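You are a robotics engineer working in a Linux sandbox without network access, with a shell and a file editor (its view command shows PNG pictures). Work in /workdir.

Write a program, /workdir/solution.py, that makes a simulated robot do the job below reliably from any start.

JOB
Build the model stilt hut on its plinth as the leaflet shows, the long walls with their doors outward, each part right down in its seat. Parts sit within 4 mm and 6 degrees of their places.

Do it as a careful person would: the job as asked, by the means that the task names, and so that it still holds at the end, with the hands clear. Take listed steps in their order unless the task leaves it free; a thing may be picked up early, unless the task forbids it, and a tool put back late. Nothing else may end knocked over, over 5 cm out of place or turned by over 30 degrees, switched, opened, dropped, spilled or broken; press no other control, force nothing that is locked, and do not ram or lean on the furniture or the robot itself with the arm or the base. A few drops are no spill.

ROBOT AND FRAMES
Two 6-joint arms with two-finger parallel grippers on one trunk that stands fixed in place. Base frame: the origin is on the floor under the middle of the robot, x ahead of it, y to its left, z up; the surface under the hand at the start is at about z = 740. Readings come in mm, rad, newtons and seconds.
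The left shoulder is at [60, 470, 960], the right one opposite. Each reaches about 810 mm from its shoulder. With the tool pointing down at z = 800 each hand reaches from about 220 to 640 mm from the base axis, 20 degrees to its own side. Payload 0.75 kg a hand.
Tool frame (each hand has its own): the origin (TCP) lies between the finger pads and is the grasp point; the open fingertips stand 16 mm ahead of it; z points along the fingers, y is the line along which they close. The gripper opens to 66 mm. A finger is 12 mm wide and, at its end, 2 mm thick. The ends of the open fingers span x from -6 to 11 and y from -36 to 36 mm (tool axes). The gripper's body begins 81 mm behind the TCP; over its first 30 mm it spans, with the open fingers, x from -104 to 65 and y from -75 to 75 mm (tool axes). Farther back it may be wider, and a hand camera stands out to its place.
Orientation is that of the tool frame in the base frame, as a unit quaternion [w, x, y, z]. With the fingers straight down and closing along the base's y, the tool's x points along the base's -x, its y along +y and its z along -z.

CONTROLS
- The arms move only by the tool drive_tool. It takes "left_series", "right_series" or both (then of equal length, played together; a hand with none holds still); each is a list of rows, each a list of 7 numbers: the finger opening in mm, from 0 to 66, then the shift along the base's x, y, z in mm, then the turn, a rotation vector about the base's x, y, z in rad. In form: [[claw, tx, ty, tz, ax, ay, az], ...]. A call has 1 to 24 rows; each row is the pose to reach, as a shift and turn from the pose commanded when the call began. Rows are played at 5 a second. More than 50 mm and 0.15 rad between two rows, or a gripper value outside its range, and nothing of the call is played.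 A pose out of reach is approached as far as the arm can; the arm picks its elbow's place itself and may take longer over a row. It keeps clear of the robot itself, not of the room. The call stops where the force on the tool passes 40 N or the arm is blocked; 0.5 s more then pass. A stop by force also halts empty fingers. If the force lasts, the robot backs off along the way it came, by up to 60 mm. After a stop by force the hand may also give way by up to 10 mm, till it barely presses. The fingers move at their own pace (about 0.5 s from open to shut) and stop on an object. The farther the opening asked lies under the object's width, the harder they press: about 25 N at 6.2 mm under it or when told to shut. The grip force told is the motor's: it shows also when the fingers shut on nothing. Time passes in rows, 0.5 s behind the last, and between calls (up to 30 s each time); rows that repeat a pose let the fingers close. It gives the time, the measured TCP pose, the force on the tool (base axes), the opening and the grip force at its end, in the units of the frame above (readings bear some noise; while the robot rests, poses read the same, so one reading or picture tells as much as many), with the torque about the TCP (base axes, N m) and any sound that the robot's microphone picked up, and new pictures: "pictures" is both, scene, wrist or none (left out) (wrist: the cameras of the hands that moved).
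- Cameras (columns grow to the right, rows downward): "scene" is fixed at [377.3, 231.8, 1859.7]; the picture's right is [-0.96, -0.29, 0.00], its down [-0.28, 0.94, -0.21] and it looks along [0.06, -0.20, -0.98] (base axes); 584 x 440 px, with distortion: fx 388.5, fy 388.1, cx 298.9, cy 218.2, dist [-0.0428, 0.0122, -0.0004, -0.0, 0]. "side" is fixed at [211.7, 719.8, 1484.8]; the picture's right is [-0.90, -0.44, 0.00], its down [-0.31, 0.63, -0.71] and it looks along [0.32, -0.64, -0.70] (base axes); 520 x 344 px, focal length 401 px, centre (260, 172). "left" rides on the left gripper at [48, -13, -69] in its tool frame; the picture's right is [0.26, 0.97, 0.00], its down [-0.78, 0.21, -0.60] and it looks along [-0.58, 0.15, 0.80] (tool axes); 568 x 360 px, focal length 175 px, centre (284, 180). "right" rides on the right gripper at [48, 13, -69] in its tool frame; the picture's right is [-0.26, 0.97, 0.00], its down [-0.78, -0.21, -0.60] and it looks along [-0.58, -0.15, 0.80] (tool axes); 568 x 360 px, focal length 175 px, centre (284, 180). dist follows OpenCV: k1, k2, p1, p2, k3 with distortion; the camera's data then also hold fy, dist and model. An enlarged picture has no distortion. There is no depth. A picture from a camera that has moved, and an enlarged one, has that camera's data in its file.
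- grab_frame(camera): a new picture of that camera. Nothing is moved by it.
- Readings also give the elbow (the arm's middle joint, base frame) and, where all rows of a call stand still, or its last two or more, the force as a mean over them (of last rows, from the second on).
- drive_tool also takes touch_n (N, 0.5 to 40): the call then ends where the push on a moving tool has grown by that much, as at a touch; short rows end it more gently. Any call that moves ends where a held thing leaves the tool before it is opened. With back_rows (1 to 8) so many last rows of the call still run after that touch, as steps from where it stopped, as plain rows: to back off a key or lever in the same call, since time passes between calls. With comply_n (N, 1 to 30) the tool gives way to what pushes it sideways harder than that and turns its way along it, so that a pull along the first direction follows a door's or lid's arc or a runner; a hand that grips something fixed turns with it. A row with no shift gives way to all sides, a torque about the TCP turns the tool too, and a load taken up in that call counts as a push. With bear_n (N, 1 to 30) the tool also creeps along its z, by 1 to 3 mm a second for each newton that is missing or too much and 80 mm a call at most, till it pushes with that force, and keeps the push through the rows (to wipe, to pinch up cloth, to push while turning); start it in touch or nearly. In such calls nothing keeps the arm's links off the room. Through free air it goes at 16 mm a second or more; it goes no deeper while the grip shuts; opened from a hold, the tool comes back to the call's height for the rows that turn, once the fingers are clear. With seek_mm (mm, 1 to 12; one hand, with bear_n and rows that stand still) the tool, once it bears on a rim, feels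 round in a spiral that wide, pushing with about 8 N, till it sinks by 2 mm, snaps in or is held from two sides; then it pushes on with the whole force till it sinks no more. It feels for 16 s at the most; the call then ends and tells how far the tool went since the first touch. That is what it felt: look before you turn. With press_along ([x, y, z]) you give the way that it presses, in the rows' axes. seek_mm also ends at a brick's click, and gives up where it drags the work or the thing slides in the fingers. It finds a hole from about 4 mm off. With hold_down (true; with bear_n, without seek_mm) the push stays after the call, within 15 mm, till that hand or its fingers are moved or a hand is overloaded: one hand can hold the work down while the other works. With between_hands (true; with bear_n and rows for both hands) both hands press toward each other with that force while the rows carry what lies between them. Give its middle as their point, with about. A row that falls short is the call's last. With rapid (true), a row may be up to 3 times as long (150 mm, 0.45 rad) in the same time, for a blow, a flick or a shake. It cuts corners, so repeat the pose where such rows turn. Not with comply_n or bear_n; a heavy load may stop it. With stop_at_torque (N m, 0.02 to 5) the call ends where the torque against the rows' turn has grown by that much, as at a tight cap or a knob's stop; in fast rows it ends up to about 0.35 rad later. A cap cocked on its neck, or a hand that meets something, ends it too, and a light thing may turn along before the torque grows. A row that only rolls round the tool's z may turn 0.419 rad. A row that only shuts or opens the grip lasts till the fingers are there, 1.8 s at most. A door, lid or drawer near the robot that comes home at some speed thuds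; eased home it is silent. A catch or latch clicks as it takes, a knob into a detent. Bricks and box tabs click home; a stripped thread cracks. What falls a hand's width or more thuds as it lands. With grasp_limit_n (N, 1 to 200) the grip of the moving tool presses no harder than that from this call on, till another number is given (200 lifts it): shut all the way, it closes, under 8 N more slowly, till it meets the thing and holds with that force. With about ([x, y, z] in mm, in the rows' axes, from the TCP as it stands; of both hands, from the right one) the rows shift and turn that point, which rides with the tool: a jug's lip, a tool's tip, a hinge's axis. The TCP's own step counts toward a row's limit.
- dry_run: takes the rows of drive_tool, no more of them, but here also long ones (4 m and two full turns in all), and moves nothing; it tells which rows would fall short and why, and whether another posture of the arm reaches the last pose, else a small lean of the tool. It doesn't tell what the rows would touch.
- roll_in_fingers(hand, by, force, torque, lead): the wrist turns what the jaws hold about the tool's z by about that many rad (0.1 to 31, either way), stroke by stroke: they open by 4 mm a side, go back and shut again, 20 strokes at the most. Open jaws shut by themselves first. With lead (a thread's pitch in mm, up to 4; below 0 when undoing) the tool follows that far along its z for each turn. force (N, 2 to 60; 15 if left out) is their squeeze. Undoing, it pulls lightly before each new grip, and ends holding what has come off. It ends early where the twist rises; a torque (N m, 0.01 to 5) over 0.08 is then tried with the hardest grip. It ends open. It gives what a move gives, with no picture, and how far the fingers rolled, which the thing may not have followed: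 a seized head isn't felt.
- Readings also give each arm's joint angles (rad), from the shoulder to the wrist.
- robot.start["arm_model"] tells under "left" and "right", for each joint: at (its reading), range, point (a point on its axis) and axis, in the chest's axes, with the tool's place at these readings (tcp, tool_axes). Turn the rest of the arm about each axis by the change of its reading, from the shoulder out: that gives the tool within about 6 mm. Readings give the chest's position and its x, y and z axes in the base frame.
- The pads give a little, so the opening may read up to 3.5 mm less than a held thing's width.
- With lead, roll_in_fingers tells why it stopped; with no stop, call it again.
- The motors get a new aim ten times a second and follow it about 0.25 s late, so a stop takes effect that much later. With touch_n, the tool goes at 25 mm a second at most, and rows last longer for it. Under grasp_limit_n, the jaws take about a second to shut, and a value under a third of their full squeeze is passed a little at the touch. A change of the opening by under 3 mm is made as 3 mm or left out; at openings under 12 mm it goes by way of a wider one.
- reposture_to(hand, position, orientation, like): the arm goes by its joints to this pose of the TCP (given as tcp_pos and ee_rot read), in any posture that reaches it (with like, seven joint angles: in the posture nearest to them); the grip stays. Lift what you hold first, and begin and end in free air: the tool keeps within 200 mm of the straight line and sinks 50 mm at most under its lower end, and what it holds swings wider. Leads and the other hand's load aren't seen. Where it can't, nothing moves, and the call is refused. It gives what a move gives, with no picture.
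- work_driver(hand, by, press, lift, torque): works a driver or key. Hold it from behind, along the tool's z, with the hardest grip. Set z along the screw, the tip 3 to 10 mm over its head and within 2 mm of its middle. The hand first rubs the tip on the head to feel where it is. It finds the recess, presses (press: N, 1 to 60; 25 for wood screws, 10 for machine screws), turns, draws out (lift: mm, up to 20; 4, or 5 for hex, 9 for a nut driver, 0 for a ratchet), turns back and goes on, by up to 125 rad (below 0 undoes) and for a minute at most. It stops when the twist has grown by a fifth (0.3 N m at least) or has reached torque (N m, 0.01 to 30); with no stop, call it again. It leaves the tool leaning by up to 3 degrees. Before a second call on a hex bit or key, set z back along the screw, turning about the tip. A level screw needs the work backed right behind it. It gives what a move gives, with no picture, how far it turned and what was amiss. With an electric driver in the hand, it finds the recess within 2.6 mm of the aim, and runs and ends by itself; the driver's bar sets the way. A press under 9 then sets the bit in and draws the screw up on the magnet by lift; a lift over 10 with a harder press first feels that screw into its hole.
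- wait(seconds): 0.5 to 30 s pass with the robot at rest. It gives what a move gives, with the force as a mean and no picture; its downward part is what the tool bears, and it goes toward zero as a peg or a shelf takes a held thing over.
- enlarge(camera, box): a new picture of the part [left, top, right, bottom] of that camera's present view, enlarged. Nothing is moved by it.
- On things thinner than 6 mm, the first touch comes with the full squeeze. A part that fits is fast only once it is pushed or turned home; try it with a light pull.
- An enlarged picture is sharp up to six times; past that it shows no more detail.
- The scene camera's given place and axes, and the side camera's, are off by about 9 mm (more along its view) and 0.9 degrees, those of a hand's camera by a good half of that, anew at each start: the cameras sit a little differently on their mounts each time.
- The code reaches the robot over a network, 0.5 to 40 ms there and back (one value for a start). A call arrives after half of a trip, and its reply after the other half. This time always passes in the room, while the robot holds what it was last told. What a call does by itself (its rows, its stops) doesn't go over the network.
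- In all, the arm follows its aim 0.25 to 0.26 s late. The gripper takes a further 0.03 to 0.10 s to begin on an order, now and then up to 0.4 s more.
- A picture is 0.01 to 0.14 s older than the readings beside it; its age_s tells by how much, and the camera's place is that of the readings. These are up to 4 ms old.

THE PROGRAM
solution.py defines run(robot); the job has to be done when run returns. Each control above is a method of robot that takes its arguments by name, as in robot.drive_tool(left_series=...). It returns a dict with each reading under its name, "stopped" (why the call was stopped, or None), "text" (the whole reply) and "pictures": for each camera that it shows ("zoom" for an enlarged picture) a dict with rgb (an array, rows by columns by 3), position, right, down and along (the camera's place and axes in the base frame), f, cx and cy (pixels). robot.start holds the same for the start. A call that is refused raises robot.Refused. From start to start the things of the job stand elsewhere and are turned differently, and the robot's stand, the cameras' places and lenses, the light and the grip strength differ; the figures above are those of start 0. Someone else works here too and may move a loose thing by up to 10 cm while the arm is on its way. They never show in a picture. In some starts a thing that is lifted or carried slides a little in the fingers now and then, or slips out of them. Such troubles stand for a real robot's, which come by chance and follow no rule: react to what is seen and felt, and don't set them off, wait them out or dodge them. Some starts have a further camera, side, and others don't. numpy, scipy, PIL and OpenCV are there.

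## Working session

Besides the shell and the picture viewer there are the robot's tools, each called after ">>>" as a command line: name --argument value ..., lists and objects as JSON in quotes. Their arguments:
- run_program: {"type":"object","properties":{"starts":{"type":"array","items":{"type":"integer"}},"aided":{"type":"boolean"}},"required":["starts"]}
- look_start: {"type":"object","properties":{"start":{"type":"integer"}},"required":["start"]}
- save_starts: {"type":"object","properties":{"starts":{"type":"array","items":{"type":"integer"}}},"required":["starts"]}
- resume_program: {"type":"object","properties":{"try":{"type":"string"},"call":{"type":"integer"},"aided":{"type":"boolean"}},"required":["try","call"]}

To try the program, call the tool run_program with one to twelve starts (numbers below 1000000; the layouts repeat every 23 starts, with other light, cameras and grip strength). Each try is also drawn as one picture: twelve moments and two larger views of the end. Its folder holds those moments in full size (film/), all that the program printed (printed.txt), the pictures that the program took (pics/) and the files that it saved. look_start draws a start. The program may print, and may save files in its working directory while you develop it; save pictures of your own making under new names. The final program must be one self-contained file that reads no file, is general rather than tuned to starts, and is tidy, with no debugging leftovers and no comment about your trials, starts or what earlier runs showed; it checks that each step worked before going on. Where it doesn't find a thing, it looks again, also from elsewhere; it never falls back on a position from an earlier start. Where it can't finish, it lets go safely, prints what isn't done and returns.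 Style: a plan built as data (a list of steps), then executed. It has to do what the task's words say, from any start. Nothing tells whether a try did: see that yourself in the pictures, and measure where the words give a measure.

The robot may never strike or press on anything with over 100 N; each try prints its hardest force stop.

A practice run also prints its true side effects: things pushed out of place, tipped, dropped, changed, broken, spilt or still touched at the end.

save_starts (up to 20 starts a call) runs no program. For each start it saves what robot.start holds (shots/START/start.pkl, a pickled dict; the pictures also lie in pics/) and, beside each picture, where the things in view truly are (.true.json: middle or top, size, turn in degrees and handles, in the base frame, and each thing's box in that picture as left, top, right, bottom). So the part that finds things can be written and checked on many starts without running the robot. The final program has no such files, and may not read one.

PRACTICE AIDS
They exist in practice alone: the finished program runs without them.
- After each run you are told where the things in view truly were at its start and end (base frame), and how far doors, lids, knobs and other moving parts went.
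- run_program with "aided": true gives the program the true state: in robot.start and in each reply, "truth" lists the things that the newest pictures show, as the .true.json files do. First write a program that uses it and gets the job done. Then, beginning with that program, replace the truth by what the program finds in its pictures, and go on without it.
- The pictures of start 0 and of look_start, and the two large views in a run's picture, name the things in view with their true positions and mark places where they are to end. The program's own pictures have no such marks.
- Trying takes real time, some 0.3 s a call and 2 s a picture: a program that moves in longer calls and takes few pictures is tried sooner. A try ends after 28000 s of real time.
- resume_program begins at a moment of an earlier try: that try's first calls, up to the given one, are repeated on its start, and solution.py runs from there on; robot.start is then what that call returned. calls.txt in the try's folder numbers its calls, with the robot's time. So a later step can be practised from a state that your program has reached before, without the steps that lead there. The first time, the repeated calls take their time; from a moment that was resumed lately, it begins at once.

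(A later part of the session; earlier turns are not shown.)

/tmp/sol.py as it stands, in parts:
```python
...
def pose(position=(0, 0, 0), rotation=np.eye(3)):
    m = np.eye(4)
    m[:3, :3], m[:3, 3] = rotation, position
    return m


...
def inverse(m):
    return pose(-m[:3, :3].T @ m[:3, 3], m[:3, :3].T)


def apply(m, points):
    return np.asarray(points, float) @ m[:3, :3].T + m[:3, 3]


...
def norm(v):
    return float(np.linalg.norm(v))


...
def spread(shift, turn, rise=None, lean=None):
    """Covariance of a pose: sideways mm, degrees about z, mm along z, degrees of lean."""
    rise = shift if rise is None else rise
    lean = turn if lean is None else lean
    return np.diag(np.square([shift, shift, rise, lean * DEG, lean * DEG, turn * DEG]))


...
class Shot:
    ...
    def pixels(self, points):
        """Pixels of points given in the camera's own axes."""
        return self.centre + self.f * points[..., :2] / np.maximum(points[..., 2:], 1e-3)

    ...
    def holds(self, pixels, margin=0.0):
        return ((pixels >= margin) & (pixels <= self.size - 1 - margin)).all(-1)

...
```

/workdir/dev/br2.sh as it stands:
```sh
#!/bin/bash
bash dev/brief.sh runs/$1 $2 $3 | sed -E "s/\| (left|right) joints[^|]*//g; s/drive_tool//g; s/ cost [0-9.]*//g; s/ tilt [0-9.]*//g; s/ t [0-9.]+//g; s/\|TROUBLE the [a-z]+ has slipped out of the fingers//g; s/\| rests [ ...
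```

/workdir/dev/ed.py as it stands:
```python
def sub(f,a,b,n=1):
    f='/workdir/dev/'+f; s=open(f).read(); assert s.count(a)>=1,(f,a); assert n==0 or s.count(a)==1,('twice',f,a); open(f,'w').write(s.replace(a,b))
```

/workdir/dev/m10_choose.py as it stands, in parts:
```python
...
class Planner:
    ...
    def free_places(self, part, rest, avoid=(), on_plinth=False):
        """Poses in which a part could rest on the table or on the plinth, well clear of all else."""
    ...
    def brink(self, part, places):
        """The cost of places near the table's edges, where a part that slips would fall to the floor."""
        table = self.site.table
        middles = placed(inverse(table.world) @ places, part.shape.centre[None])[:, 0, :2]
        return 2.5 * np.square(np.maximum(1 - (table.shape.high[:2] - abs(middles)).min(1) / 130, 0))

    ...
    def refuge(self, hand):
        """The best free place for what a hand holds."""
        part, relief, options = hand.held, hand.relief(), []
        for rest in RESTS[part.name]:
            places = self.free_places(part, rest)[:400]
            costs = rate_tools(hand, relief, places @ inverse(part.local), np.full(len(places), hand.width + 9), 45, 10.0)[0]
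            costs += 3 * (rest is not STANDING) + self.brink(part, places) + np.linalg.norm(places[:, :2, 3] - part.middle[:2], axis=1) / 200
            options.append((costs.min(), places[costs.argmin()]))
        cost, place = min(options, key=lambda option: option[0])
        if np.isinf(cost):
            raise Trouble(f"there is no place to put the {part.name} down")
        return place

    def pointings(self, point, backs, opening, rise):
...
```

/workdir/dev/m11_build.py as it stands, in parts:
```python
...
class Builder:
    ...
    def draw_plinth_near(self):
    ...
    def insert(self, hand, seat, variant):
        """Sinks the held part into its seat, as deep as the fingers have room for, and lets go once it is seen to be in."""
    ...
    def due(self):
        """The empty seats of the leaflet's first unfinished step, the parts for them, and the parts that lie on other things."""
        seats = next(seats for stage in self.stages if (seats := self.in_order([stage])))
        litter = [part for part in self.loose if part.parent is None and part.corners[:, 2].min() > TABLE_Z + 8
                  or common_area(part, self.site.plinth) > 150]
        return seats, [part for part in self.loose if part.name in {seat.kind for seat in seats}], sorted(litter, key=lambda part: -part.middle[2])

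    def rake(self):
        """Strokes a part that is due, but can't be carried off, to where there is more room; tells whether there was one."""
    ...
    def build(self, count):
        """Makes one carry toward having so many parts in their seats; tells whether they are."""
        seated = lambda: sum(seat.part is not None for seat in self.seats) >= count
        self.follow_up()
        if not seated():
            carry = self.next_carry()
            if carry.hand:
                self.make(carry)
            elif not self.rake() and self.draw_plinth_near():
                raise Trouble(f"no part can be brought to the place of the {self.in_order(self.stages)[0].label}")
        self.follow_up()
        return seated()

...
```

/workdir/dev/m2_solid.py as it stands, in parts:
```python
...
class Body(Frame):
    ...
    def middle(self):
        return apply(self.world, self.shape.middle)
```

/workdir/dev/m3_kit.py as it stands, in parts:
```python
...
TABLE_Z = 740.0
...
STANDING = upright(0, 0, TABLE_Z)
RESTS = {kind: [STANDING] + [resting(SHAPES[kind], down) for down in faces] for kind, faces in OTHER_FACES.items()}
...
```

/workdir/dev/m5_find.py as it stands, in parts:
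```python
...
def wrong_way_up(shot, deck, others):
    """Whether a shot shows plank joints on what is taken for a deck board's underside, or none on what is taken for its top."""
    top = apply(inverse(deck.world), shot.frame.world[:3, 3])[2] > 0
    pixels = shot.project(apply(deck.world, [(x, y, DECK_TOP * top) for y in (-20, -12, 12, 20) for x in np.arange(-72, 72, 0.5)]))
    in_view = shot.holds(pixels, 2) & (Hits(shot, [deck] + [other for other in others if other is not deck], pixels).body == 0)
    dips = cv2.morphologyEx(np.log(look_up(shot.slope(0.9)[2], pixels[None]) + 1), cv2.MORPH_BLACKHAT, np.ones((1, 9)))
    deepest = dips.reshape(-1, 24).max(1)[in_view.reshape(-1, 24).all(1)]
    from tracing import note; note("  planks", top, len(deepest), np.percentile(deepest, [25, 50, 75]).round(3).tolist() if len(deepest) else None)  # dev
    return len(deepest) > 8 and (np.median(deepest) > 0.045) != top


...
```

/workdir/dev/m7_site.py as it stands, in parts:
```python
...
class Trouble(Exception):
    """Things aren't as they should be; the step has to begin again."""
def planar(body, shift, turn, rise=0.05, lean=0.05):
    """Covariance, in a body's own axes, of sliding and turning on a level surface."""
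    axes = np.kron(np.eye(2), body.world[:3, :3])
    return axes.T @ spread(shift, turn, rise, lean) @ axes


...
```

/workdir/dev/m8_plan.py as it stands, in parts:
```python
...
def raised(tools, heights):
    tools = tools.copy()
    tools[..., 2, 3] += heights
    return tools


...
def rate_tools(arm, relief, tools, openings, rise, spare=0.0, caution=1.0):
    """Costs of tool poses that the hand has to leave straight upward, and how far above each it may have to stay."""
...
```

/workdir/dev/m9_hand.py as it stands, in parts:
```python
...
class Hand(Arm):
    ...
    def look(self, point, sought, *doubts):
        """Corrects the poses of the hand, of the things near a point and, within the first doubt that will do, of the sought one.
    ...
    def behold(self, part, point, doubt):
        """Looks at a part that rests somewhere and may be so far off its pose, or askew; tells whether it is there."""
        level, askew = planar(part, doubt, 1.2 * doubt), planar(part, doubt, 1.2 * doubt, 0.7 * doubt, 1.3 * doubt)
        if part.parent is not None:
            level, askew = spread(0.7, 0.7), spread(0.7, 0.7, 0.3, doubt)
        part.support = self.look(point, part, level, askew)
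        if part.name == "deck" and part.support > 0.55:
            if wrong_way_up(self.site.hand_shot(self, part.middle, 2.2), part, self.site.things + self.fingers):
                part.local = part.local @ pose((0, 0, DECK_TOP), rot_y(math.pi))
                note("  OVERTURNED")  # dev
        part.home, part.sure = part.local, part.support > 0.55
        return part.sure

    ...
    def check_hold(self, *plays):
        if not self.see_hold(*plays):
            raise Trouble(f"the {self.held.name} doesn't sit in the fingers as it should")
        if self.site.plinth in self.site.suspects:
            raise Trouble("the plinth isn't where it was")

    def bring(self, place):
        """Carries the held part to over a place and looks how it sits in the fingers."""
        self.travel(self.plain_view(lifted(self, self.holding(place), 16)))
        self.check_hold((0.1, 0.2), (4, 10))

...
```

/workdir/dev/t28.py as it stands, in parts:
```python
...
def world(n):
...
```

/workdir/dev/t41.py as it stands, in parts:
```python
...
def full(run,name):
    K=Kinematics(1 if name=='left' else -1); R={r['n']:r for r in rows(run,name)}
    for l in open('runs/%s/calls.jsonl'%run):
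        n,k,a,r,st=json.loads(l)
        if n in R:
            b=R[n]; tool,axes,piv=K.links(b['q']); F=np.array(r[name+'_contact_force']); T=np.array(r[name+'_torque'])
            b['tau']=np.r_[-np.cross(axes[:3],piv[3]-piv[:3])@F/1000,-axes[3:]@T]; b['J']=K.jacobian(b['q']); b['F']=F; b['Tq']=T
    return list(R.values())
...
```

```bash
cd /workdir && cat dev/m5_find.py | sed -n '1,69p;95,264p'; cat dev/m7_site.py
```

```text
from m3_kit import *
from m4_vision import *
# ---------------------------------------------------------------- finding things in a picture

GLARE = 243.0


def camera_pose(picture):
    axes = np.array([picture["right"], picture["down"], picture["along"]]).T
    return pose(picture["position"], Rotation.from_matrix(axes).as_matrix())


def stitch(whole, tiles):
    """One large picture from enlarged parts of a view, no brighter than they or the whole view, which fills in where they glare."""
    f = max(tile["f"] for tile in tiles)
    spans = [(np.array([[0, 0], t["rgb"].shape[1::-1]]) - (t["cx"], t["cy"])) * f / t["f"] for t in tiles]
    low, high = np.floor(np.min(spans, (0, 1))), np.ceil(np.max(spans, (0, 1)))
    size = tuple(int(n) for n in high - low)

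    def lay(picture, layer):
        scale = f / picture["f"]
        shift = -low - 0.5 - scale * (np.array([picture["cx"], picture["cy"]]) - 0.5)
        return cv2.warpAffine(layer, np.c_[scale * np.eye(2), shift], size, flags=cv2.INTER_CUBIC)

    guide = lay(whole, whole["rgb"])
    rgb, best, gains = guide.astype(np.float32), np.zeros(size[::-1], np.uint8), []
    for tile in tiles:
        rows, columns = np.indices(tile["rgb"].shape[:2])
        depth = np.minimum(np.minimum(rows, rows[::-1]), np.minimum(columns, columns[:, ::-1]))
        laid, inner = lay(tile, tile["rgb"]), lay(tile, np.clip(depth - 2, 0, 255).astype(np.uint8))
        given, own = guide[inner > 0][::5], laid[inner > 0][::5] + 0.5
        fair = (given[:, 1] > 40) & (given.max(1) < GLARE) & (own.max(1) < GLARE)
        fair &= given[:, 1] >= np.median(given[fair, 1]) if fair.any() else False
        gains.append(np.median(given[fair] / own[fair], axis=0) if fair.any() else np.ones(3))
        given, own = guide[inner > best], laid[inner > best]
        glare = np.clip((own - GLARE) / 8, 0, 1)
        rgb[inner > best] = own * gains[-1] + glare * np.maximum(given - own * gains[-1], 0)
        best = np.maximum(best, inner)
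    rgb /= max(np.median(gains, axis=0).min(), 1)
    return dict(rgb=np.clip(rgb, 0, 255).astype(np.uint8), f=f, cx=-low[0], cy=-low[1])


def tint_of(colour):
    """Redness, blueness and brightness, as logarithms."""
    log = np.log(np.asarray(colour, np.float32) + DARK_LEVEL)
    return np.stack([log[..., 0] - log[..., 1], log[..., 2] - log[..., 1], log[..., 1]], -1)


def misfit(gap, width, shade, shine):
    """The squared size of a difference of tints, where so much shade and shine cost nothing."""
    too_far = np.maximum(0, np.maximum(gap[..., 2] - shine, -gap[..., 2] - shade))
    return (gap[..., 0] ** 2 + gap[..., 1] ** 2) / width ** 2 + (too_far / 0.06) ** 2


def hue_vote(shot, body, others):
    """From -1 to 1: whether the pixels that a body would cover have its hue rather than that of what lies behind it."""
    others = [other for other in others if other is not body]
    columns, rows = np.mgrid[3:shot.size[0]:6, 3:shot.size[1]:6].reshape(2, -1)
    with_it, without = (Hits(shot, bodies, np.c_[columns, rows]) for bodies in ([body] + others, others))
    colours = cv2.blur(shot.rgb, (3, 3))[rows, columns]
    seen, own, behind = (tint_of(c)[:, :2] for c in (colours, PALETTE[with_it.material], PALETTE[without.material]))
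    fair = (colours.max(1) > 45) & (colours.max(1) < 250) & with_it.drawn
    rest = fair & (with_it.body > 0)
    seen = seen - (np.median((seen - own)[rest], axis=0) if rest.any() else 0)
    telling = fair & (with_it.body == 0) & (without.material != UNKNOWN) & (np.linalg.norm(own - behind, axis=1) > 0.2)
    votes = np.sign(np.square(seen - behind).sum(1) - np.square(seen - own).sum(1))[telling]
    return votes.sum() / (len(votes) + 40)


        level = np.median(samples[greyish], axis=0) if greyish.any() else tint_of(PALETTE[0])
        for width in (0.05, 0.035, 0.025, 0.02):
            weight = np.exp(-0.5 * np.square((samples - level - at @ trend) / (width, width, 4 * width)).sum(1))[:, None]
            trend = np.linalg.solve(at.T @ (weight * at) + 0.1 * np.eye(6), at.T @ (weight * (samples - level)))
        self.tint = tint - level - terms @ trend.astype(np.float32)
        self.unlike_table = misfit(self.tint, 0.025, 0.6, 0.05)
        self.open = np.ones(tint.shape[:2], np.float32)
        self.maps[MATERIALS.index("white")] = self.maps[MATERIALS.index("shaded")] = self.whiteness(colours)

    def cells(self, pixels, shape):
        cells = np.rint((pixels + 0.5) / self.step - 0.5).astype(int)
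        return np.clip(cells[..., 1], 0, shape[0] - 1), np.clip(cells[..., 0], 0, shape[1] - 1)

    def whiteness(self, colours):
        """White is brighter than the table or, in the shade, warmer than the table's shadows; in glare it outshines what is near."""
        red, blue, bright = self.tint.transpose(2, 0, 1)
        apart = (red - blue + np.where(bright > 0, 0.6, 0.14) * bright - 0.04) / 0.035
        plain = np.minimum((0.3 - (red - blue) - 0.3 * np.maximum(bright, 0)) / 0.05, (0.12 - abs(red + blue + 0.02)) / 0.04)
        glare, level = np.clip((colours.max(2) - GLARE + 4) / 10, 0, 1), np.where(plain > 0, colours.mean(2), 255)
        outshining = cv2.morphologyEx(level, cv2.MORPH_TOPHAT, np.ones((19, 19))) / 16
        white = (1 - glare) * np.clip(apart, -0.6, 1) + glare * np.clip(outshining - 0.2, 0, 1)
        return np.clip(np.minimum(white, np.minimum(plain, (bright + 0.9) / 0.2)), -1, 1)

    def likeness(self, material):
        if material not in self.maps:
            own = tint_of(PALETTE[material]) - tint_of(PALETTE[0])
            unlike = misfit(self.tint - own, 0.05 + 0.2 * norm(own[:2]), 0.75, 0.2 if PALETTE[material, 1] > 100 else 0.4)
            self.maps[material] = np.clip(np.minimum(1.2 - unlike / 4, (self.unlike_table - unlike - 1) / 3), -1, 1)
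        return self.maps[material]

    def cover(self, bodies, table):
        """Leaves out the pixels that these bodies account for, and trusts those off the table by half."""
        shown, eye = np.zeros(self.open.shape, np.uint8), inverse(self.shot.frame.world)
        solids = [(apply(body.world, solid.corners), solid.material) for body in bodies for solid in body.shape.solids]
        for corners, material in sorted(solids, key=lambda item: item[0][:, 2].max()):
            corners = apply(eye, corners)
            if corners[:, 2].min() > 5:
                cells = np.rint((self.shot.pixels(corners) + 0.5) / self.step - 0.5).astype(np.int32)
                cv2.fillConvexPoly(shown, cv2.convexHull(cells), material)
        pixels = (np.indices(shown.shape)[::-1].reshape(2, -1).T + 0.5) * self.step - 0.5
        ground = apply(inverse(table.world), self.shot.on_level(pixels, TABLE_Z))
        self.open[:] = np.where((abs(ground) < table.shape.high + 5).all(1), 1, 0.5).reshape(shown.shape)
        for material in np.unique(shown[shown > 0]):
            there = shown == material
            zone = cv2.dilate(there.astype(np.uint8), np.ones((3, 3))) > 0
            usual = np.median(self.tint[there], axis=0)
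            width = max(0.04, 2.5 * np.median(np.linalg.norm((self.tint[there] - usual)[:, :2], axis=1)))
            novel = np.clip(misfit(self.tint[zone] - usual, width, 0.8, 0.45) / 3 - 1, 0, 1)
            self.open[zone] = np.minimum(self.open[zone], novel * (MATERIALS[material] not in ("paper", "black")))

    def read(self, materials, pixels):
        """Likeness at pixels (tries x points x 2) to the material of each point; 0 where nothing can be told."""
        rows, columns = self.cells(pixels, self.tint.shape)
        out = np.zeros(rows.shape, np.float32)
        for material in np.unique(materials):
            some = materials == material
            out[:, some] = self.likeness(material)[rows[:, some], columns[:, some]]
        return out * self.open[rows, columns] * self.shot.holds(pixels)

    def patches(self, shape):
        """The middles of the two largest patches of a shape's colour that nothing accounts for."""
        like = cv2.blur(self.likeness(shape.solids[0].material) * self.open * (self.open > 0.5), (3, 3)) > 0.4
        _, _, stats, middles = cv2.connectedComponentsWithStats(cv2.morphologyEx(like.astype(np.uint8), cv2.MORPH_CLOSE, np.ones((5, 5))))
        areas = stats[1:, cv2.CC_STAT_AREA] * (self.step * self.distance / self.shot.f) ** 2
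        return [(middles[1 + i] + 0.5) * self.step - 0.5 for i in np.argsort(-areas)[:2] if areas[i] > max(120, 0.3 * areas.max())]

    def table_pose(self):
        """The pose of the table top, from the near side of the largest patch of its colour."""
        bare = cv2.morphologyEx((self.unlike_table < 3).astype(np.uint8), cv2.MORPH_OPEN, np.ones((3, 3)))
        _, labels, stats, _ = cv2.connectedComponentsWithStats(bare, connectivity=4)
        rows, columns = np.nonzero(labels == 1 + stats[1:, cv2.CC_STAT_AREA].argmax())
        points = self.shot.on_level((np.c_[columns, rows] + 0.5) * self.step - 0.5, TABLE_Z)
        yaw = (cv2.minAreaRect(points[:, :2].astype(np.float32))[2] * DEG + math.pi / 4) % (math.pi / 2) - math.pi / 4

        def rim(axis, outermost):
            flat = points @ rot_z(yaw)
            strips = flat[:, 1 - axis] // 40
            return np.array([strip[outermost(strip[:, axis])] for strip in (flat[strips == s] for s in np.unique(strips))])

        near = rim(0, np.argmin)
        runs = near[len(near) // 3:] - near[:-(len(near) // 3)]
        yaw -= np.median(np.arctan2(runs[:, 0], runs[:, 1]))
        middle = np.mean([np.median(rim(1, outermost)[:, 1]) for outermost in (np.argmin, np.argmax)])
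        return upright(0, 0, TABLE_Z, yaw) @ pose((np.median(rim(0, np.argmin)[:, 0]) + SHAPES["table"].high[0], middle, 0))


class Stamp:
    """The pixels that a body covers in a shot and those just round it, with their materials."""

    def __init__(self, shot, body, others=(), count=500):
        self.anchor = shot.project(apply(body.world, body.shape.core))
        corners = shot.project(apply(body.world, body.shape.corners))
        low, high = corners.min(0), corners.max(0)
        pitch = math.sqrt(cv2.contourArea(cv2.convexHull(corners.astype(np.float32))) / count * 2.5) + 1e-3
        pitch = max(pitch, (high - low).max() / 60)
        grid = np.stack(np.meshgrid(*(np.arange(a - 2.2 * pitch, b + 2.2 * pitch, pitch) for a, b in zip(low, high))), -1)
        pixels = grid.reshape(-1, 2)
        alone = Hits(shot, [body], pixels)
        hits = Hits(shot, [body] + [o for o in others if o is not body], pixels) if others else alone
        inside = (hits.body == 0) & (shot.holds(pixels) if others else True)
        self.in_view = inside.sum() / ((alone.body == 0).sum() + 1e-9)
        self.materials = hits.material[inside]
        counts = np.bincount(self.materials, minlength=1)
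        self.main, self.weights = counts.argmax(), 1 / np.sqrt(counts[self.materials] + 0.1 * counts.max())
        round_it = cv2.dilate(inside.reshape(grid.shape[:2]).astype(np.uint8), np.ones((3, 3))).ravel() > 0
        self.inner, self.outer = pixels[inside] - self.anchor, pixels[round_it & (hits.material <= 0)] - self.anchor

    def scores(self, tints, anchors):
        """How well the colours fit with the body's middle at these pixels."""
        inner = tints.read(self.materials, anchors[:, None] + self.inner)
        outer = tints.read(np.full(len(self.outer), self.main), anchors[:, None] + self.outer)
        return inner @ self.weights / (self.weights.sum() + 1e-9) - np.maximum(outer, 0).sum(1) / (len(self.outer) + 1e-9)


def likely_poses(tints, kind, rests, spots, count):
    """The poses whose colours fit best, of a thing in any of these resting poses over any of these points."""
    shot, shape, found = tints.shot, SHAPES[kind], []
    promise = cv2.dilate(cv2.blur(tints.likeness(shape.solids[0].material) * tints.open, (3, 3)), np.ones((11, 11)))
    for rest in rests:
        middle = apply(rest, shape.core)
        points = spots + (0, 0, middle[2] - TABLE_Z)
        anchors = shot.project(points)
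        hopeful = (promise[tints.cells(anchors, promise.shape)] > 0.4) & shot.holds(anchors)
        points, anchors = points[hopeful], anchors[hopeful]
        blocks = np.unique(points // (tints.distance / 8.5), axis=0, return_inverse=True)[1].ravel()
        turns = int(np.clip(1.25 * np.linalg.norm((apply(rest, shape.corners) - middle)[:, :2], axis=1).max(), 16, 48)) // 4 * 4
        needed = turns // 2 if kind in TWOFOLD and rest[2, 2] > 0.99 else turns
        for block, turn in itertools.product(np.unique(blocks), range(needed)):
            rows = np.flatnonzero(blocks == block)
            centred = upright(0, 0, 0, 2 * math.pi * turn / turns) @ shifted(rest, -middle)
            stamp = Stamp(shot, Body(kind, shape, shifted(centred, points[rows].mean(0))), count=250)
            scores = stamp.scores(tints, anchors[rows])
            found += [(scores[i], shifted(centred, points[rows[i]])) for i in np.argsort(-scores)[:12] if scores[i] > 0.1]
    return distinct(found, shape, count, 4)


def distinct(scored, shape, count, crowd):
    """So many of the best scored poses, no two alike and no more than a crowd at one spot."""
    kept = []
    for _, place in sorted(scored, key=lambda item: -item[0]):
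        rivals = [other for other in kept if norm(apply(other, shape.core) - apply(place, shape.core)) < 0.4 * shape.radius]
        if len(rivals) < crowd and all(norm(other[:3, :3] - place[:3, :3]) > 0.7 for other in rivals):
            kept.append(place)
            if len(kept) == count:
                break
    return kept


def tumbled_poses(tints, kind, relief, count):
    """The poses whose colours fit best, of a thing that leans or lies at any angle on a relief."""
    shot, shape, random = tints.shot, SHAPES[kind], np.random.default_rng(0)
    shifts = np.mgrid[-12:13:3, -12:13:3].reshape(2, -1).T * shot.f / tints.distance

    def let_down(rotation, pixel):
        points, level = (shape.start - shape.centre) @ rotation.T, TABLE_Z + 25
        for _ in range(2):
            level += relief.lift(shot.on_level(pixel, level) + points - 3 * unit(points * (1, 1, 0)), 0, 0)
        return pose(shot.on_level(pixel, level)[0] - rotation @ shape.centre, rotation)

    def tried(rotation, pixel):
        stamp = Stamp(shot, Body(kind, shape, let_down(rotation, pixel)), count=200)
        scores = stamp.scores(tints, stamp.anchor + shifts)
        place = let_down(rotation, pixel + shifts[scores.argmax()])
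        return scores.max() - relief.overhang(shape, place) / 60, place

    found = [tried(rotation, pixel) for pixel in tints.patches(shape) for rotation in Rotation.random(600, random).as_matrix()]
    for width in (12 * DEG, 6 * DEG):
        found += [tried(rot(turn) @ place[:3, :3], shot.project(apply(place, shape.centre)))
                  for place in distinct(found, shape, count, count) for turn in random.normal(0, width, (20, 3))]
    return distinct(found, shape, count, count)
from m6_arm import *
from tracing import note, show  # dev
# ---------------------------------------------------------------- what stands where


class Trouble(Exception):
    """Things aren't as they should be; the step has to begin again."""


def planar(body, shift, turn, rise=0.05, lean=0.05):
    """Covariance, in a body's own axes, of sliding and turning on a level surface."""
    axes = np.kron(np.eye(2), body.world[:3, :3])
    return axes.T @ spread(shift, turn, rise, lean) @ axes


def footprint(body):
    return cv2.convexHull(body.corners[:, :2].astype(np.float32))


def common_area(a, b):
    return cv2.intersectConvexConvex(footprint(a), footprint(b))[0]


class Site:
    """The table and the things on it, as the cameras show them."""

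    def __init__(self, robot):
        self.robot, self.lenses = robot, robot.start["pictures"]
        self.scene = Frame(camera_pose(self.lenses["scene"]))
        self.table = Body("table", SHAPES["table"], upright(570, 0, TABLE_Z))
        self.things, self.refuted, self.suspects = [], [], []

    def named(self, *kinds):
        return [thing for thing in self.things if thing.name in kinds]

    @property
    def plinth(self):
        return self.named("plinth")[0]

    def enlarge(self, camera, middle, zoom):
        size = np.array(self.lenses[camera]["rgb"].shape[1::-1])
        part = np.rint(size / zoom).astype(int)
        corner = np.clip(np.rint(middle - part / 2).astype(int), 0, size - part)
        return self.robot.enlarge(camera=camera, box=[*corner.tolist(), *(corner + part).tolist()])["pictures"]["zoom"]

    def panorama(self, camera, frame):
        """The tints of a sharp picture of as much of the table as a camera has in view."""
        whole = self.robot.grab_frame(camera=camera)["pictures"][camera]
        shot, distance = Shot(whole, frame), 1.1 * (frame.world[2, 3] - TABLE_Z)
        zoom = float(np.clip(distance / shot.f, 2, 3.5))
        area = [(x, y, 0) for x in range(-340, 341, 20) for y in range(-700, 701, 20)]
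        wanted = shot.project(apply(self.table.world, area + [(x, y, 260) for x in (200, 280) for y in range(-300, 301, 20)]))
        pitch = 0.9 * shot.size / zoom
        wanted = wanted[shot.holds(wanted, 0.05 * shot.size * (frame is not self.scene))]
        cells = np.unique((wanted - wanted.min(0)) // pitch, axis=0)
        tiles = [self.enlarge(camera, wanted.min(0) + (cell + 0.5) * pitch, zoom) for cell in cells]
        return Tints(Shot(stitch(whole, tiles), frame), distance)

    def ground(self):
        return Relief([thing for thing in self.things if thing.name != "leaflet"])

    def spots(self, pitch, anywhere):
        """Points all over the table before the leaflet; if anywhere, also on the things that stand there."""
        spots = apply(self.table.world, [(x, y, 0) for x in range(-296, 297, pitch) for y in range(-600, 601, pitch)])
        for leaflet in self.named("leaflet"):
            x, y, _ = apply(inverse(leaflet.world), spots).T
            spots = spots[(x < 0) | (abs(y) > leaflet.shape.high[1])]
        if not anywhere:
            return spots
        relief = self.ground()
        levels = [np.c_[spots[:, :2], relief.heights(spots, margin)] for margin in (0, 14)]
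        return np.vstack([levels[0], levels[1][levels[1][:, 2] > levels[0][:, 2] + 8]])

    def rate(self, tints, body):
        """Fits a body to the picture and tells how well its edges and colours agree, up to 2."""
        others = [thing for thing in self.things if thing is not body] + [self.table]
        doubt = planar(body, 4, 6, *(1, 7) * body.tumbled) if body.parent is None else spread(0.5, 0.1, 0.05, 2)
        fit = Fit([(tints.shot, [body])], {body: doubt}, others).search((3.0,), 300, 150).settle((6, 3))
        stamp = Stamp(tints.shot, body, others)
        return (fit.support(body)[0] + float(stamp.scores(tints, stamp.anchor[None])[0])) * min(1.0, 0.3 + stamp.in_view)

    def lacking(self, kind):
        return KIT.get(kind, 1) - len(self.named(kind))

    def find(self, tints, kind, anyhow=False, hidden_by=()):
        """Adds the missing things of a kind that the picture shows standing on the table or, if anyhow, resting in any way."""
        while self.lacking(kind):
            tints.cover(self.things + list(hidden_by), self.table)
            rests = RESTS[kind] if anyhow else [STANDING]
            spots = self.spots(8 if kind == "plinth" else 4, anyhow)
            places = likely_poses(tints, kind, rests, spots, 3 + 2 * len(rests) + 3 * self.lacking(kind))
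            if kind == "flag":
                places += [place @ upright(0, 0, 0, turn * DEG) for place in places[:1] for turn in range(15, 360, 15) if place[2, 2] > 0.99]
            hopefuls = [Body(kind, SHAPES[kind], place) for place in places]
            if anyhow:
                hopefuls += [Body(kind, SHAPES[kind], place, tumbled=True) for place in tumbled_poses(tints, kind, self.ground(), 14)]
            if not self.adopt(tints, kind, hopefuls, 0.85):
                return

    def find_in_rack(self, tints):
        for rack in self.named("rack") if self.lacking("stilt") else ():
            tints.cover([], self.table)
            self.adopt(tints, "stilt", [Body("stilt", SHAPES["stilt"], pose((46 * i, 0, RACK_FLOOR)), rack) for i in range(-2, 3)], 0.5)

    def adopt(self, tints, kind, hopefuls, least):
        """Takes the best rated of some bodies for real, as many as are missing; tells whether it took any."""
        unlikely = lambda body: 0.12 * body.tumbled + 0.08 * lean_of(body.world) / math.pi
        rated = sorted(((self.rate(tints, body) - unlikely(body), body) for body in hopefuls), key=lambda item: -item[0])
        note(kind, [(round(float(r), 2), *b.middle.round().astype(int).tolist(), round(lean_of(b.world) / DEG), "rT"[b.tumbled]) for r, b in rated[:self.lacking(kind) + 2]])  # dev
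        before = len(self.things)
        for rating, body in rated:
            if rating > max(least, 0.7 * rated[0][0]) and self.lacking(kind) and not self.clashes(body):
                self.things.append(body)
                body.sure = rating > least + 0.45 and not body.tumbled and lean_of(body.world) < 150 * DEG
                body.rating = rating  # dev
        return len(self.things) > before

    def clashes(self, body):
        """Whether a body would be where another one is, at the table's far edges, or where a closer look has shown none."""
        bottom, (x, y, _) = body.corners[:, 2].min(), apply(inverse(self.table.world), body.middle)
        rivals = [other for other in self.things if not body.rides_on(other) and other.corners[:, 2].max() > bottom + 12]
        overlaps = (common_area(body, other) / cv2.contourArea(footprint(body)) for other in rivals)
        return (max(overlaps, default=0) > (0.15 if bottom < TABLE_Z + 10 and not body.tumbled else 0.6)
                or x > self.table.shape.high[0] - 45 or abs(y) > self.table.shape.high[1] - 10
                or any(other.name == body.name and abs(other.corners - body.corners).max() < 5 for other in self.refuted))

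    def forget(self, body):
        self.things = [thing for thing in self.things if not thing.rides_on(body)]

    def reinstate(self):
        """Takes back the parts that a close look has shown but faintly, where no better ones have been found."""
        faint, self.refuted = [part for part in self.refuted if part.sure], []
        for part in sorted(faint, key=lambda part: -part.support):
            if self.lacking(part.name) and not self.clashes(part):
                self.things.append(part)

    def follow_plinth(self, tints):
        """Finds the plinth again, with what stands on it, if it has been moved."""
        plinth, given = self.plinth, self.plinth.local
        tints.cover([], self.table)
        best = self.rate(tints, plinth), plinth.local
        for plinth.local in likely_poses(tints, "plinth", [STANDING], self.spots(8, False), 8) if best[0] < 1.4 else ():
            best = max(best, (self.rate(tints, plinth), plinth.local), key=lambda item: item[0])
        note("  plinth", best[0], gap_between(given, best[1]) * [1, 1, 1, 57, 57, 57])  # dev
        plinth.local = best[1] if norm(best[1][:3, 3] - given[:3, 3]) > 3 else given

    def check(self, tints):
        """Follows the things off the plinth, and forgets those that the picture doesn't bear out."""
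        tints.cover([], self.table)
        for thing in [thing for thing in self.things if thing.name != "leaflet" and not thing.rides_on(self.plinth)]:
            given, corners = thing.local, thing.corners
            hidden = Stamp(tints.shot, thing, self.things).in_view < 0.5
            rating = self.rate(tints, thing) + 0.2 * (thing.parent is not None)
            if hidden or abs(thing.corners - corners).max() < 4:
                thing.local = given
            if rating < 0.8 and not hidden:
                note("  gone", thing.name, thing.world[:3, 3], rating)  # dev
                self.forget(thing)
            elif rating < 1.1:
                thing.sure = False

    def complete(self, tints, hidden_by=()):
        """Looks for all that is missing."""
        self.find(tints, "rack", False, hidden_by)
        self.find_in_rack(tints)
        for kind in KIT:
            self.find(tints, kind, True, hidden_by)
        show("review", Fit([(tints.shot, self.things + [self.table])], {}).settle((3,)))  # dev

    @property
    def whole(self):
        return not any(map(self.lacking, KIT))

    def find_leaflet(self, shot):
        """Tries the stand all along the back of the table and keeps the place where its rim shows best."""
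        leaflet = Body("leaflet", SHAPES["leaflet"], self.table.world @ upright(90, 0, 0))
        corners = leaflet.shape.solids[0].corners[[0, 3, 7, 4]]
        rim = np.concatenate([np.linspace(a, b, 40)[2:-2] for a, b in zip(corners, np.roll(corners, -1, 0))]).reshape(4, -1, 3)
        places = [self.table.world @ upright(x, y, 0, yaw * DEG)
                  for x in range(20, 170, 5) for y in range(-250, 251, 6) for yaw in range(-6, 7, 2)]
        pixels = shot.project(np.einsum("nij,skj->nski", np.array(places), np.c_["-1", rim, np.ones((4, 36, 1))])[..., :3])
        across = unit(pixels[:, :, -1:] - pixels[:, :, :1])[..., ::-1] * (1, -1)
        slopes = [look_up(image, pixels.reshape(len(places), -1, 2)).reshape(-1, 4, 36, 3) for image in shot.slope(3.0)[:2]]
        change = np.linalg.norm(slopes[0] * across[..., :1] + slopes[1] * across[..., 1:], axis=-1)
        scores = np.sqrt((change / (change + 0.1)).mean(2) + 0.05).sum(1)
        results = []
        for i in np.argsort(-scores)[:12]:
            leaflet.local = places[i]
            fit = Fit([(shot, [leaflet])], {leaflet: planar(leaflet, 4, 1)}, self.things + [self.table]).settle((8, 4))
            results.append((fit.support(leaflet)[0] + scores[i], leaflet.local))
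        note("leaflet", [(round(float(r), 2), *m[:2, 3].round().tolist()) for r, m in results[:5]])  # dev
        leaflet.local = max(results, key=lambda item: item[0])[1]
        self.things.append(leaflet)

    def level_camera(self, shot):
        """Corrects the scene camera's height and lean by the known sizes of the things, which all stand on the table."""
        things = [thing for thing in self.things if thing.name != "leaflet"]
        free = {thing: planar(thing, 15, 2) for thing in things if thing.parent is None}
        free[self.scene] = planar(self.scene, 0.1, 0.01, 10, 0.7)
        Fit([(shot, things)], free, self.things + [self.table]).settle((6, 3, 3))

    def first_survey(self):
        tints = self.panorama("scene", self.scene)
        self.table.local = tints.table_pose()
        for kind in ("plinth", "rack"):
            self.find(tints, kind)
        if self.lacking("plinth"):
            raise Trouble("the plinth isn't to be seen")
        self.level_camera(tints.shot)
        self.table.local = tints.table_pose()
        self.find_leaflet(tints.shot)
        self.find_in_rack(tints)
        for kind in KIT:
            if kind != "stilt":
                self.find(tints, kind)
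        self.level_camera(tints.shot)
        self.table.local = tints.table_pose()
        show("survey", Fit([(tints.shot, self.things + [self.table])], {}).settle((3,)))  # dev

    def hand_shot(self, arm, target=None, zoom=1.0):
        """A picture from a hand's camera, enlarged round a point if one is given."""
        if target is None:
            return Shot(self.robot.grab_frame(camera=arm.name)["pictures"][arm.name], arm.camera)
        middle = Shot(self.lenses[arm.name], arm.camera).project(target)
        return Shot(self.enlarge(arm.name, middle, zoom), arm.camera)

    def sight_fingers(self, arm):
        """Finds how the camera sits on the hand from the outline of the fingers."""
        shot = self.hand_shot(arm, apply(arm.hand.world, (0, 0, 0)), 2.0)
        free = {arm.camera: arm.truth.doubt(None) + spread(0.3, 0.1)}
        fit = Fit([(shot, arm.fingers)], free, [self.table]).search((12.0, 6.0, 3.0)).settle((8, 4, 3))
        support = fit.support(*arm.fingers)[0]
        show("fingers", fit)  # dev
        if support > 0.6:
            arm.truth.learn(None, *fit.evidence(arm.camera, spread(0.15, 0.1)))
        arm.update()
        return support > 0.6

    def sight_room(self, arm):
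        """Finds where a hand truly is from the things that its camera sees."""
        shot, best = self.hand_shot(arm), (0.0, None)
        things, doubt = [thing for thing in self.things if thing.name != "leaflet"], arm.truth.doubt(arm.q) + spread(1, 0.3)
        given, random = arm.camera.world, np.random.default_rng(1)
        for attempt in range(8):
            shot.frame = Frame(given @ nudge(random.multivariate_normal(np.zeros(6), doubt) * (attempt > 0)))
            fit = Fit([(shot, things)], {shot.frame: doubt}, self.things + arm.fingers + [self.table])
            support, count = fit.search((8.0, 5.0, 3.0)).settle((10, 4, 3)).support(*things)
            if support > best[0] and count > 60:
                best = support, fit.evidence(shot.frame, spread(0.4, 0.08))
            if best[0] > 0.68:
                break
        show("room", fit)  # dev
        note("room", attempt, round(best[0], 2), best[1] and twist_between(given, best[1][0]) * [1, 1, 1, 57, 57, 57])  # dev
        if best[0] > 0.55:
            arm.truth.learn(arm.q, *best[1])
        arm.update()
        return best[0] > 0.55
```

```bash
cd /workdir && grep -nE "^STEP|deck|planks|OVERT" runs/061_start144/log.txt | grep -vE "each|in hand" | sed -E 's/ +/ /g; s/ (bias|cost) .*//' | head -42 | cut -c1-140
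```

```text
1:STEP 0 er_the_table call 0
6:deck [(1.87, 717, 251, 748, 0, 'r'), (1.87, 717, 251, 748, 0, 'r'), (1.78, 470, 429, 748, 0, 'r'), (0.91, 452, 457, 748, 0, 'r')]
16:STEP 1 and_truly_is call 11
29:STEP 2 and_truly_is call 28
42:STEP 3 ll_the_parts call 46
130:STEP 5 _parts_ready call 134
131:STEP 6 rt_1_(stilt) call 134
194:STEP 7 rt_2_(stilt) call 183
280:STEP 8 rt_3_(stilt) call 249
345:STEP 9 rt_4_(stilt) call 303
410:STEP 10 art_5_(beam) call 354
511:STEP 11 art_6_(beam) call 438
568:STEP 12 art_7_(deck) call 486
569:== back deck board left
574: look deck [ 0.92 363.92] vote 0.96 all [ 0.83 17.68]
575: planks True 42 [0.042, 0.074, 0.148]
584: look deck [ 0.9 404.4] vote 0.93 all [ 0.81 14.28]
585: planks True 45 [0.013, 0.034, 0.117]
586: OVERTURNED
587:TROUBLE there is no room to take the deck this way
590:== back deck board left
595: look deck [ 0.95 388.88] vote 0.98 all [0. 0.]
596: planks True 47 [0.038, 0.071, 0.139]
604: look deck [ 0.94 386.2 ] vote 0.98 all [0. 0.]
605: planks True 48 [0.026, 0.051, 0.119]
618: look deck [ 0.79 370.24] vote 0.36 all [ 0.83 359.36]
626: look deck [ 0.78 389.44] vote 0.44 all [ 0.89 395.68]
646: look deck [ 0.8 322.36] vote 0.25 all [ 0.84 346.4 ]
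654: look deck [ 0.79 308.12] vote 0.12 all [ 0.82 466.04]
656:STEP 13 art_8_(deck) call 562
657:TROUBLE no part can be brought to the place of the front deck board
660:TROUBLE no part can be brought to the place of the front deck board
663:TROUBLE no part can be brought to the place of the front deck board
666:TROUBLE no part can be brought to the place of the front deck board
669:TROUBLE no part can be brought to the place of the front deck board
672:TROUBLE no part can be brought to the place of the front deck board
675:TROUBLE no part can be brought to the place of the front deck board
678:TROUBLE no part can be brought to the place of the front deck board
681:TROUBLE no part can be brought to the place of the front deck board
```

```bash
cd /workdir && python3 - <<'E'
import sys; sys.path.insert(0,'/workdir/dev')
from ed import sub
sub('m5_find.py','''    deepest = dips.reshape(-1, 24).max(1)[in_view.reshape(-1, 24).all(1)]
''','''    spans = np.linalg.norm(pixels[23::24] - pixels[::24], axis=1) * in_view.reshape(-1, 24).all(1)
    deepest = dips.reshape(-1, 24).max(1)[spans > max(np.sort(spans)[-17], 10)]
''')
sub('m5_find.py','(np.median(deepest) > 0.045) != top','(np.median(deepest) > 0.035) != top')
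sub('m9_hand.py','''        level, askew = planar(part, doubt, 1.2 * doubt), planar(part, doubt, 1.2 * doubt, 0.7 * doubt, 1.3 * doubt)
        if part.parent is not None:
            level, askew = spread(0.7, 0.7), spread(0.7, 0.7, 0.3, doubt)
        part.support = self.look(point, part, level, askew)
''','''        doubts = spread(0.7, 0.7), spread(0.7, 0.7, 0.3, doubt)
        if part.parent is None:
            doubts = (planar(part, doubt, 1.2 * doubt), planar(part, 1.5, 1.5) + lengthwise(part, 20),
                      planar(part, doubt, 1.2 * doubt, 0.7 * doubt, 1.3 * doubt))
        part.support = self.look(point, part, *doubts)
''')
sub('m7_site.py','''def footprint(body):''','''def lengthwise(body, shift):
    """Covariance, in a body's own axes, of sliding on a level surface the way that its outline changes least."""
    way = np.eye(6)[(np.ptp(body.shape.corners, axis=0) * (abs(body.world[2, :3]) < 0.7)).argmax()]
    return np.outer(way, way) * shift ** 2


def footprint(body):''')
sub('m9_hand.py','''        self.check_hold((0.1, 0.2), (4, 10))''','''        self.check_hold((0.1, 0.2), (4, 10), (12, 3))''')
sub('m10_choose.py','''        """The best free place for what a hand holds."""
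        part, relief, options = hand.held, hand.relief(), []
        for rest in RESTS[part.name]:
            places = self.free_places(part, rest)[:400]
            costs = rate_tools(hand, relief, places @ inverse(part.local), np.full(len(places), hand.width + 9), 45, 10.0)[0]
            costs += 3 * (rest is not STANDING) + self.brink(part, places) + np.linalg.norm(places[:, :2, 3] - part.middle[:2], axis=1) / 200
            options.append((costs.min(), places[costs.argmin()]))
        cost, place = min(options, key=lambda option: option[0])
        if np.isinf(cost):
            raise Trouble(f"there is no place to put the {part.name} down")
        return place
''','''        """The best free place for what a hand holds; it is put down on an edge only if it can't be laid flat."""
        part, relief, options = hand.held, hand.relief(), []
        for tilt in np.array([0, 12, -12, 25, -25, 45, -45]) * DEG:
            for rest in RESTS[part.name]:
                tilted = rest @ pose(0 * UP, rot(tilt * part.local[1, :3]))
                places = self.free_places(part, raised(tilted, TABLE_Z - apply(tilted, part.shape.corners)[:, 2].min()))[:400]
                costs = rate_tools(hand, relief, places @ inverse(part.local), np.full(len(places), hand.width + 9), 45, 10.0)[0]
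                costs += 3 * (rest is not STANDING) + self.brink(part, places) + np.linalg.norm(places[:, :2, 3] - part.middle[:2], axis=1) / 200
                options += [(costs.min(), places[costs.argmin()])] if np.isfinite(costs).any() else []
            if options:
                return min(options, key=lambda option: option[0])[1]
        raise Trouble(f"there is no place to put the {part.name} down")
''')
sub('m11_build.py','''            elif not self.rake() and self.draw_plinth_near():
''','''            elif not self.rake() and self.draw_plinth_near():
                for part in self.due()[1]:
                    part.sure = False
''')
E
for a in "138 12 12" "138 18 18" "157 8 8" "157 22 23" "159 10 10" "160 7 7" "160 16 17" "146 14 14" "146 23 23"; do set -- $a; echo -n "--- $1"; bash dev/br2.sh 061_start$1 $2 $3 | cut -c1-900; done
```

```text
--- 138
12 c437 |== back deck board left |TROUBLE there is no room to seat the back deck board as it is held |== examine deck [582 243 740.] |== back deck board left | seated 0.8
--- 138
18 c798 |== RELAY railing right |== left railing left |TROUBLE the railing doesn't sit in the fingers as it should |== examine railing [520 198 740.] |== left railing left | seated 0.79
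--- 157
8 c475 |== back left stilt right |TROUBLE the stilt doesn't sit in the fingers as it should | gone stilt [477 -318 740.] -0.82 |== examine stilt [465 -302 746] | refuted |== examine stilt [481 -364 746] |== RELAY stilt right FROM 89 TO 89 |! call 594 'stopped in row 1 (right hand): the force on the tool passed its limit at 40 N (the readings are from after the stop); the comma |TROUBLE the right hand was stopped on its way |== examine stilt [394 -557 740.] |== back left stilt right | seated 0.91
--- 157
22 c1330 |== stairs right |TROUBLE there is no room to seat the stairs as it is held |== examine stairs [542 -321 740.] |== stairs right | seated 0.8
23 c1435 |== boat left |TROUBLE the boat doesn't sit in the fingers as it should |== examine boat [494 57 740.] |== boat left | seated 0.67
--- 159
10 c404 |== right beam left |TROUBLE the beam isn't where it was |== examine beam [360 63 739] |== right beam left |TROUBLE the beam isn't where it was |== examine beam [363 62 749] |== right beam left |TROUBLE the beam isn't where it was |== examine beam [361 62 740] |== right beam left | seated 0.95
--- 160
7 c187 |== back right stilt right |TROUBLE the fingers don't get down to the stilt |== back right stilt right | seated 0.93
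--- 160
16 c824 |== left end wall left | seated 0.92 | seated 0.97 | pressed 10 9.58 | seated 0.98 | seated 0.96 |TROUBLE the left end wall isn't right in its seat |== examine end [591 44 839] |== suspect front long wall | seated 0.89 | seated 0.89 | pressed 0.24 1.37 | seated 0.81 | seated 0.91 |TROUBLE the front long wall isn't right in its seat |== examine wall [553 9.49 834] |== RELAY end left |== front long wall right | seated 0.88 |== left end wall left | seated 0.94
17 c1118 |== right end wall right | seated 0.99
--- 146
14 c594 |== back long wall right |TROUBLE the plinth isn't where it was |== examine wall [407 -52 740.] |== back long wall right | seated 0.7
--- 146
23 c1098 |== boat right |TROUBLE the boat isn't where it was | gone boat [431 -579 740.] -0.86 |== boat right | seated 0.95
```

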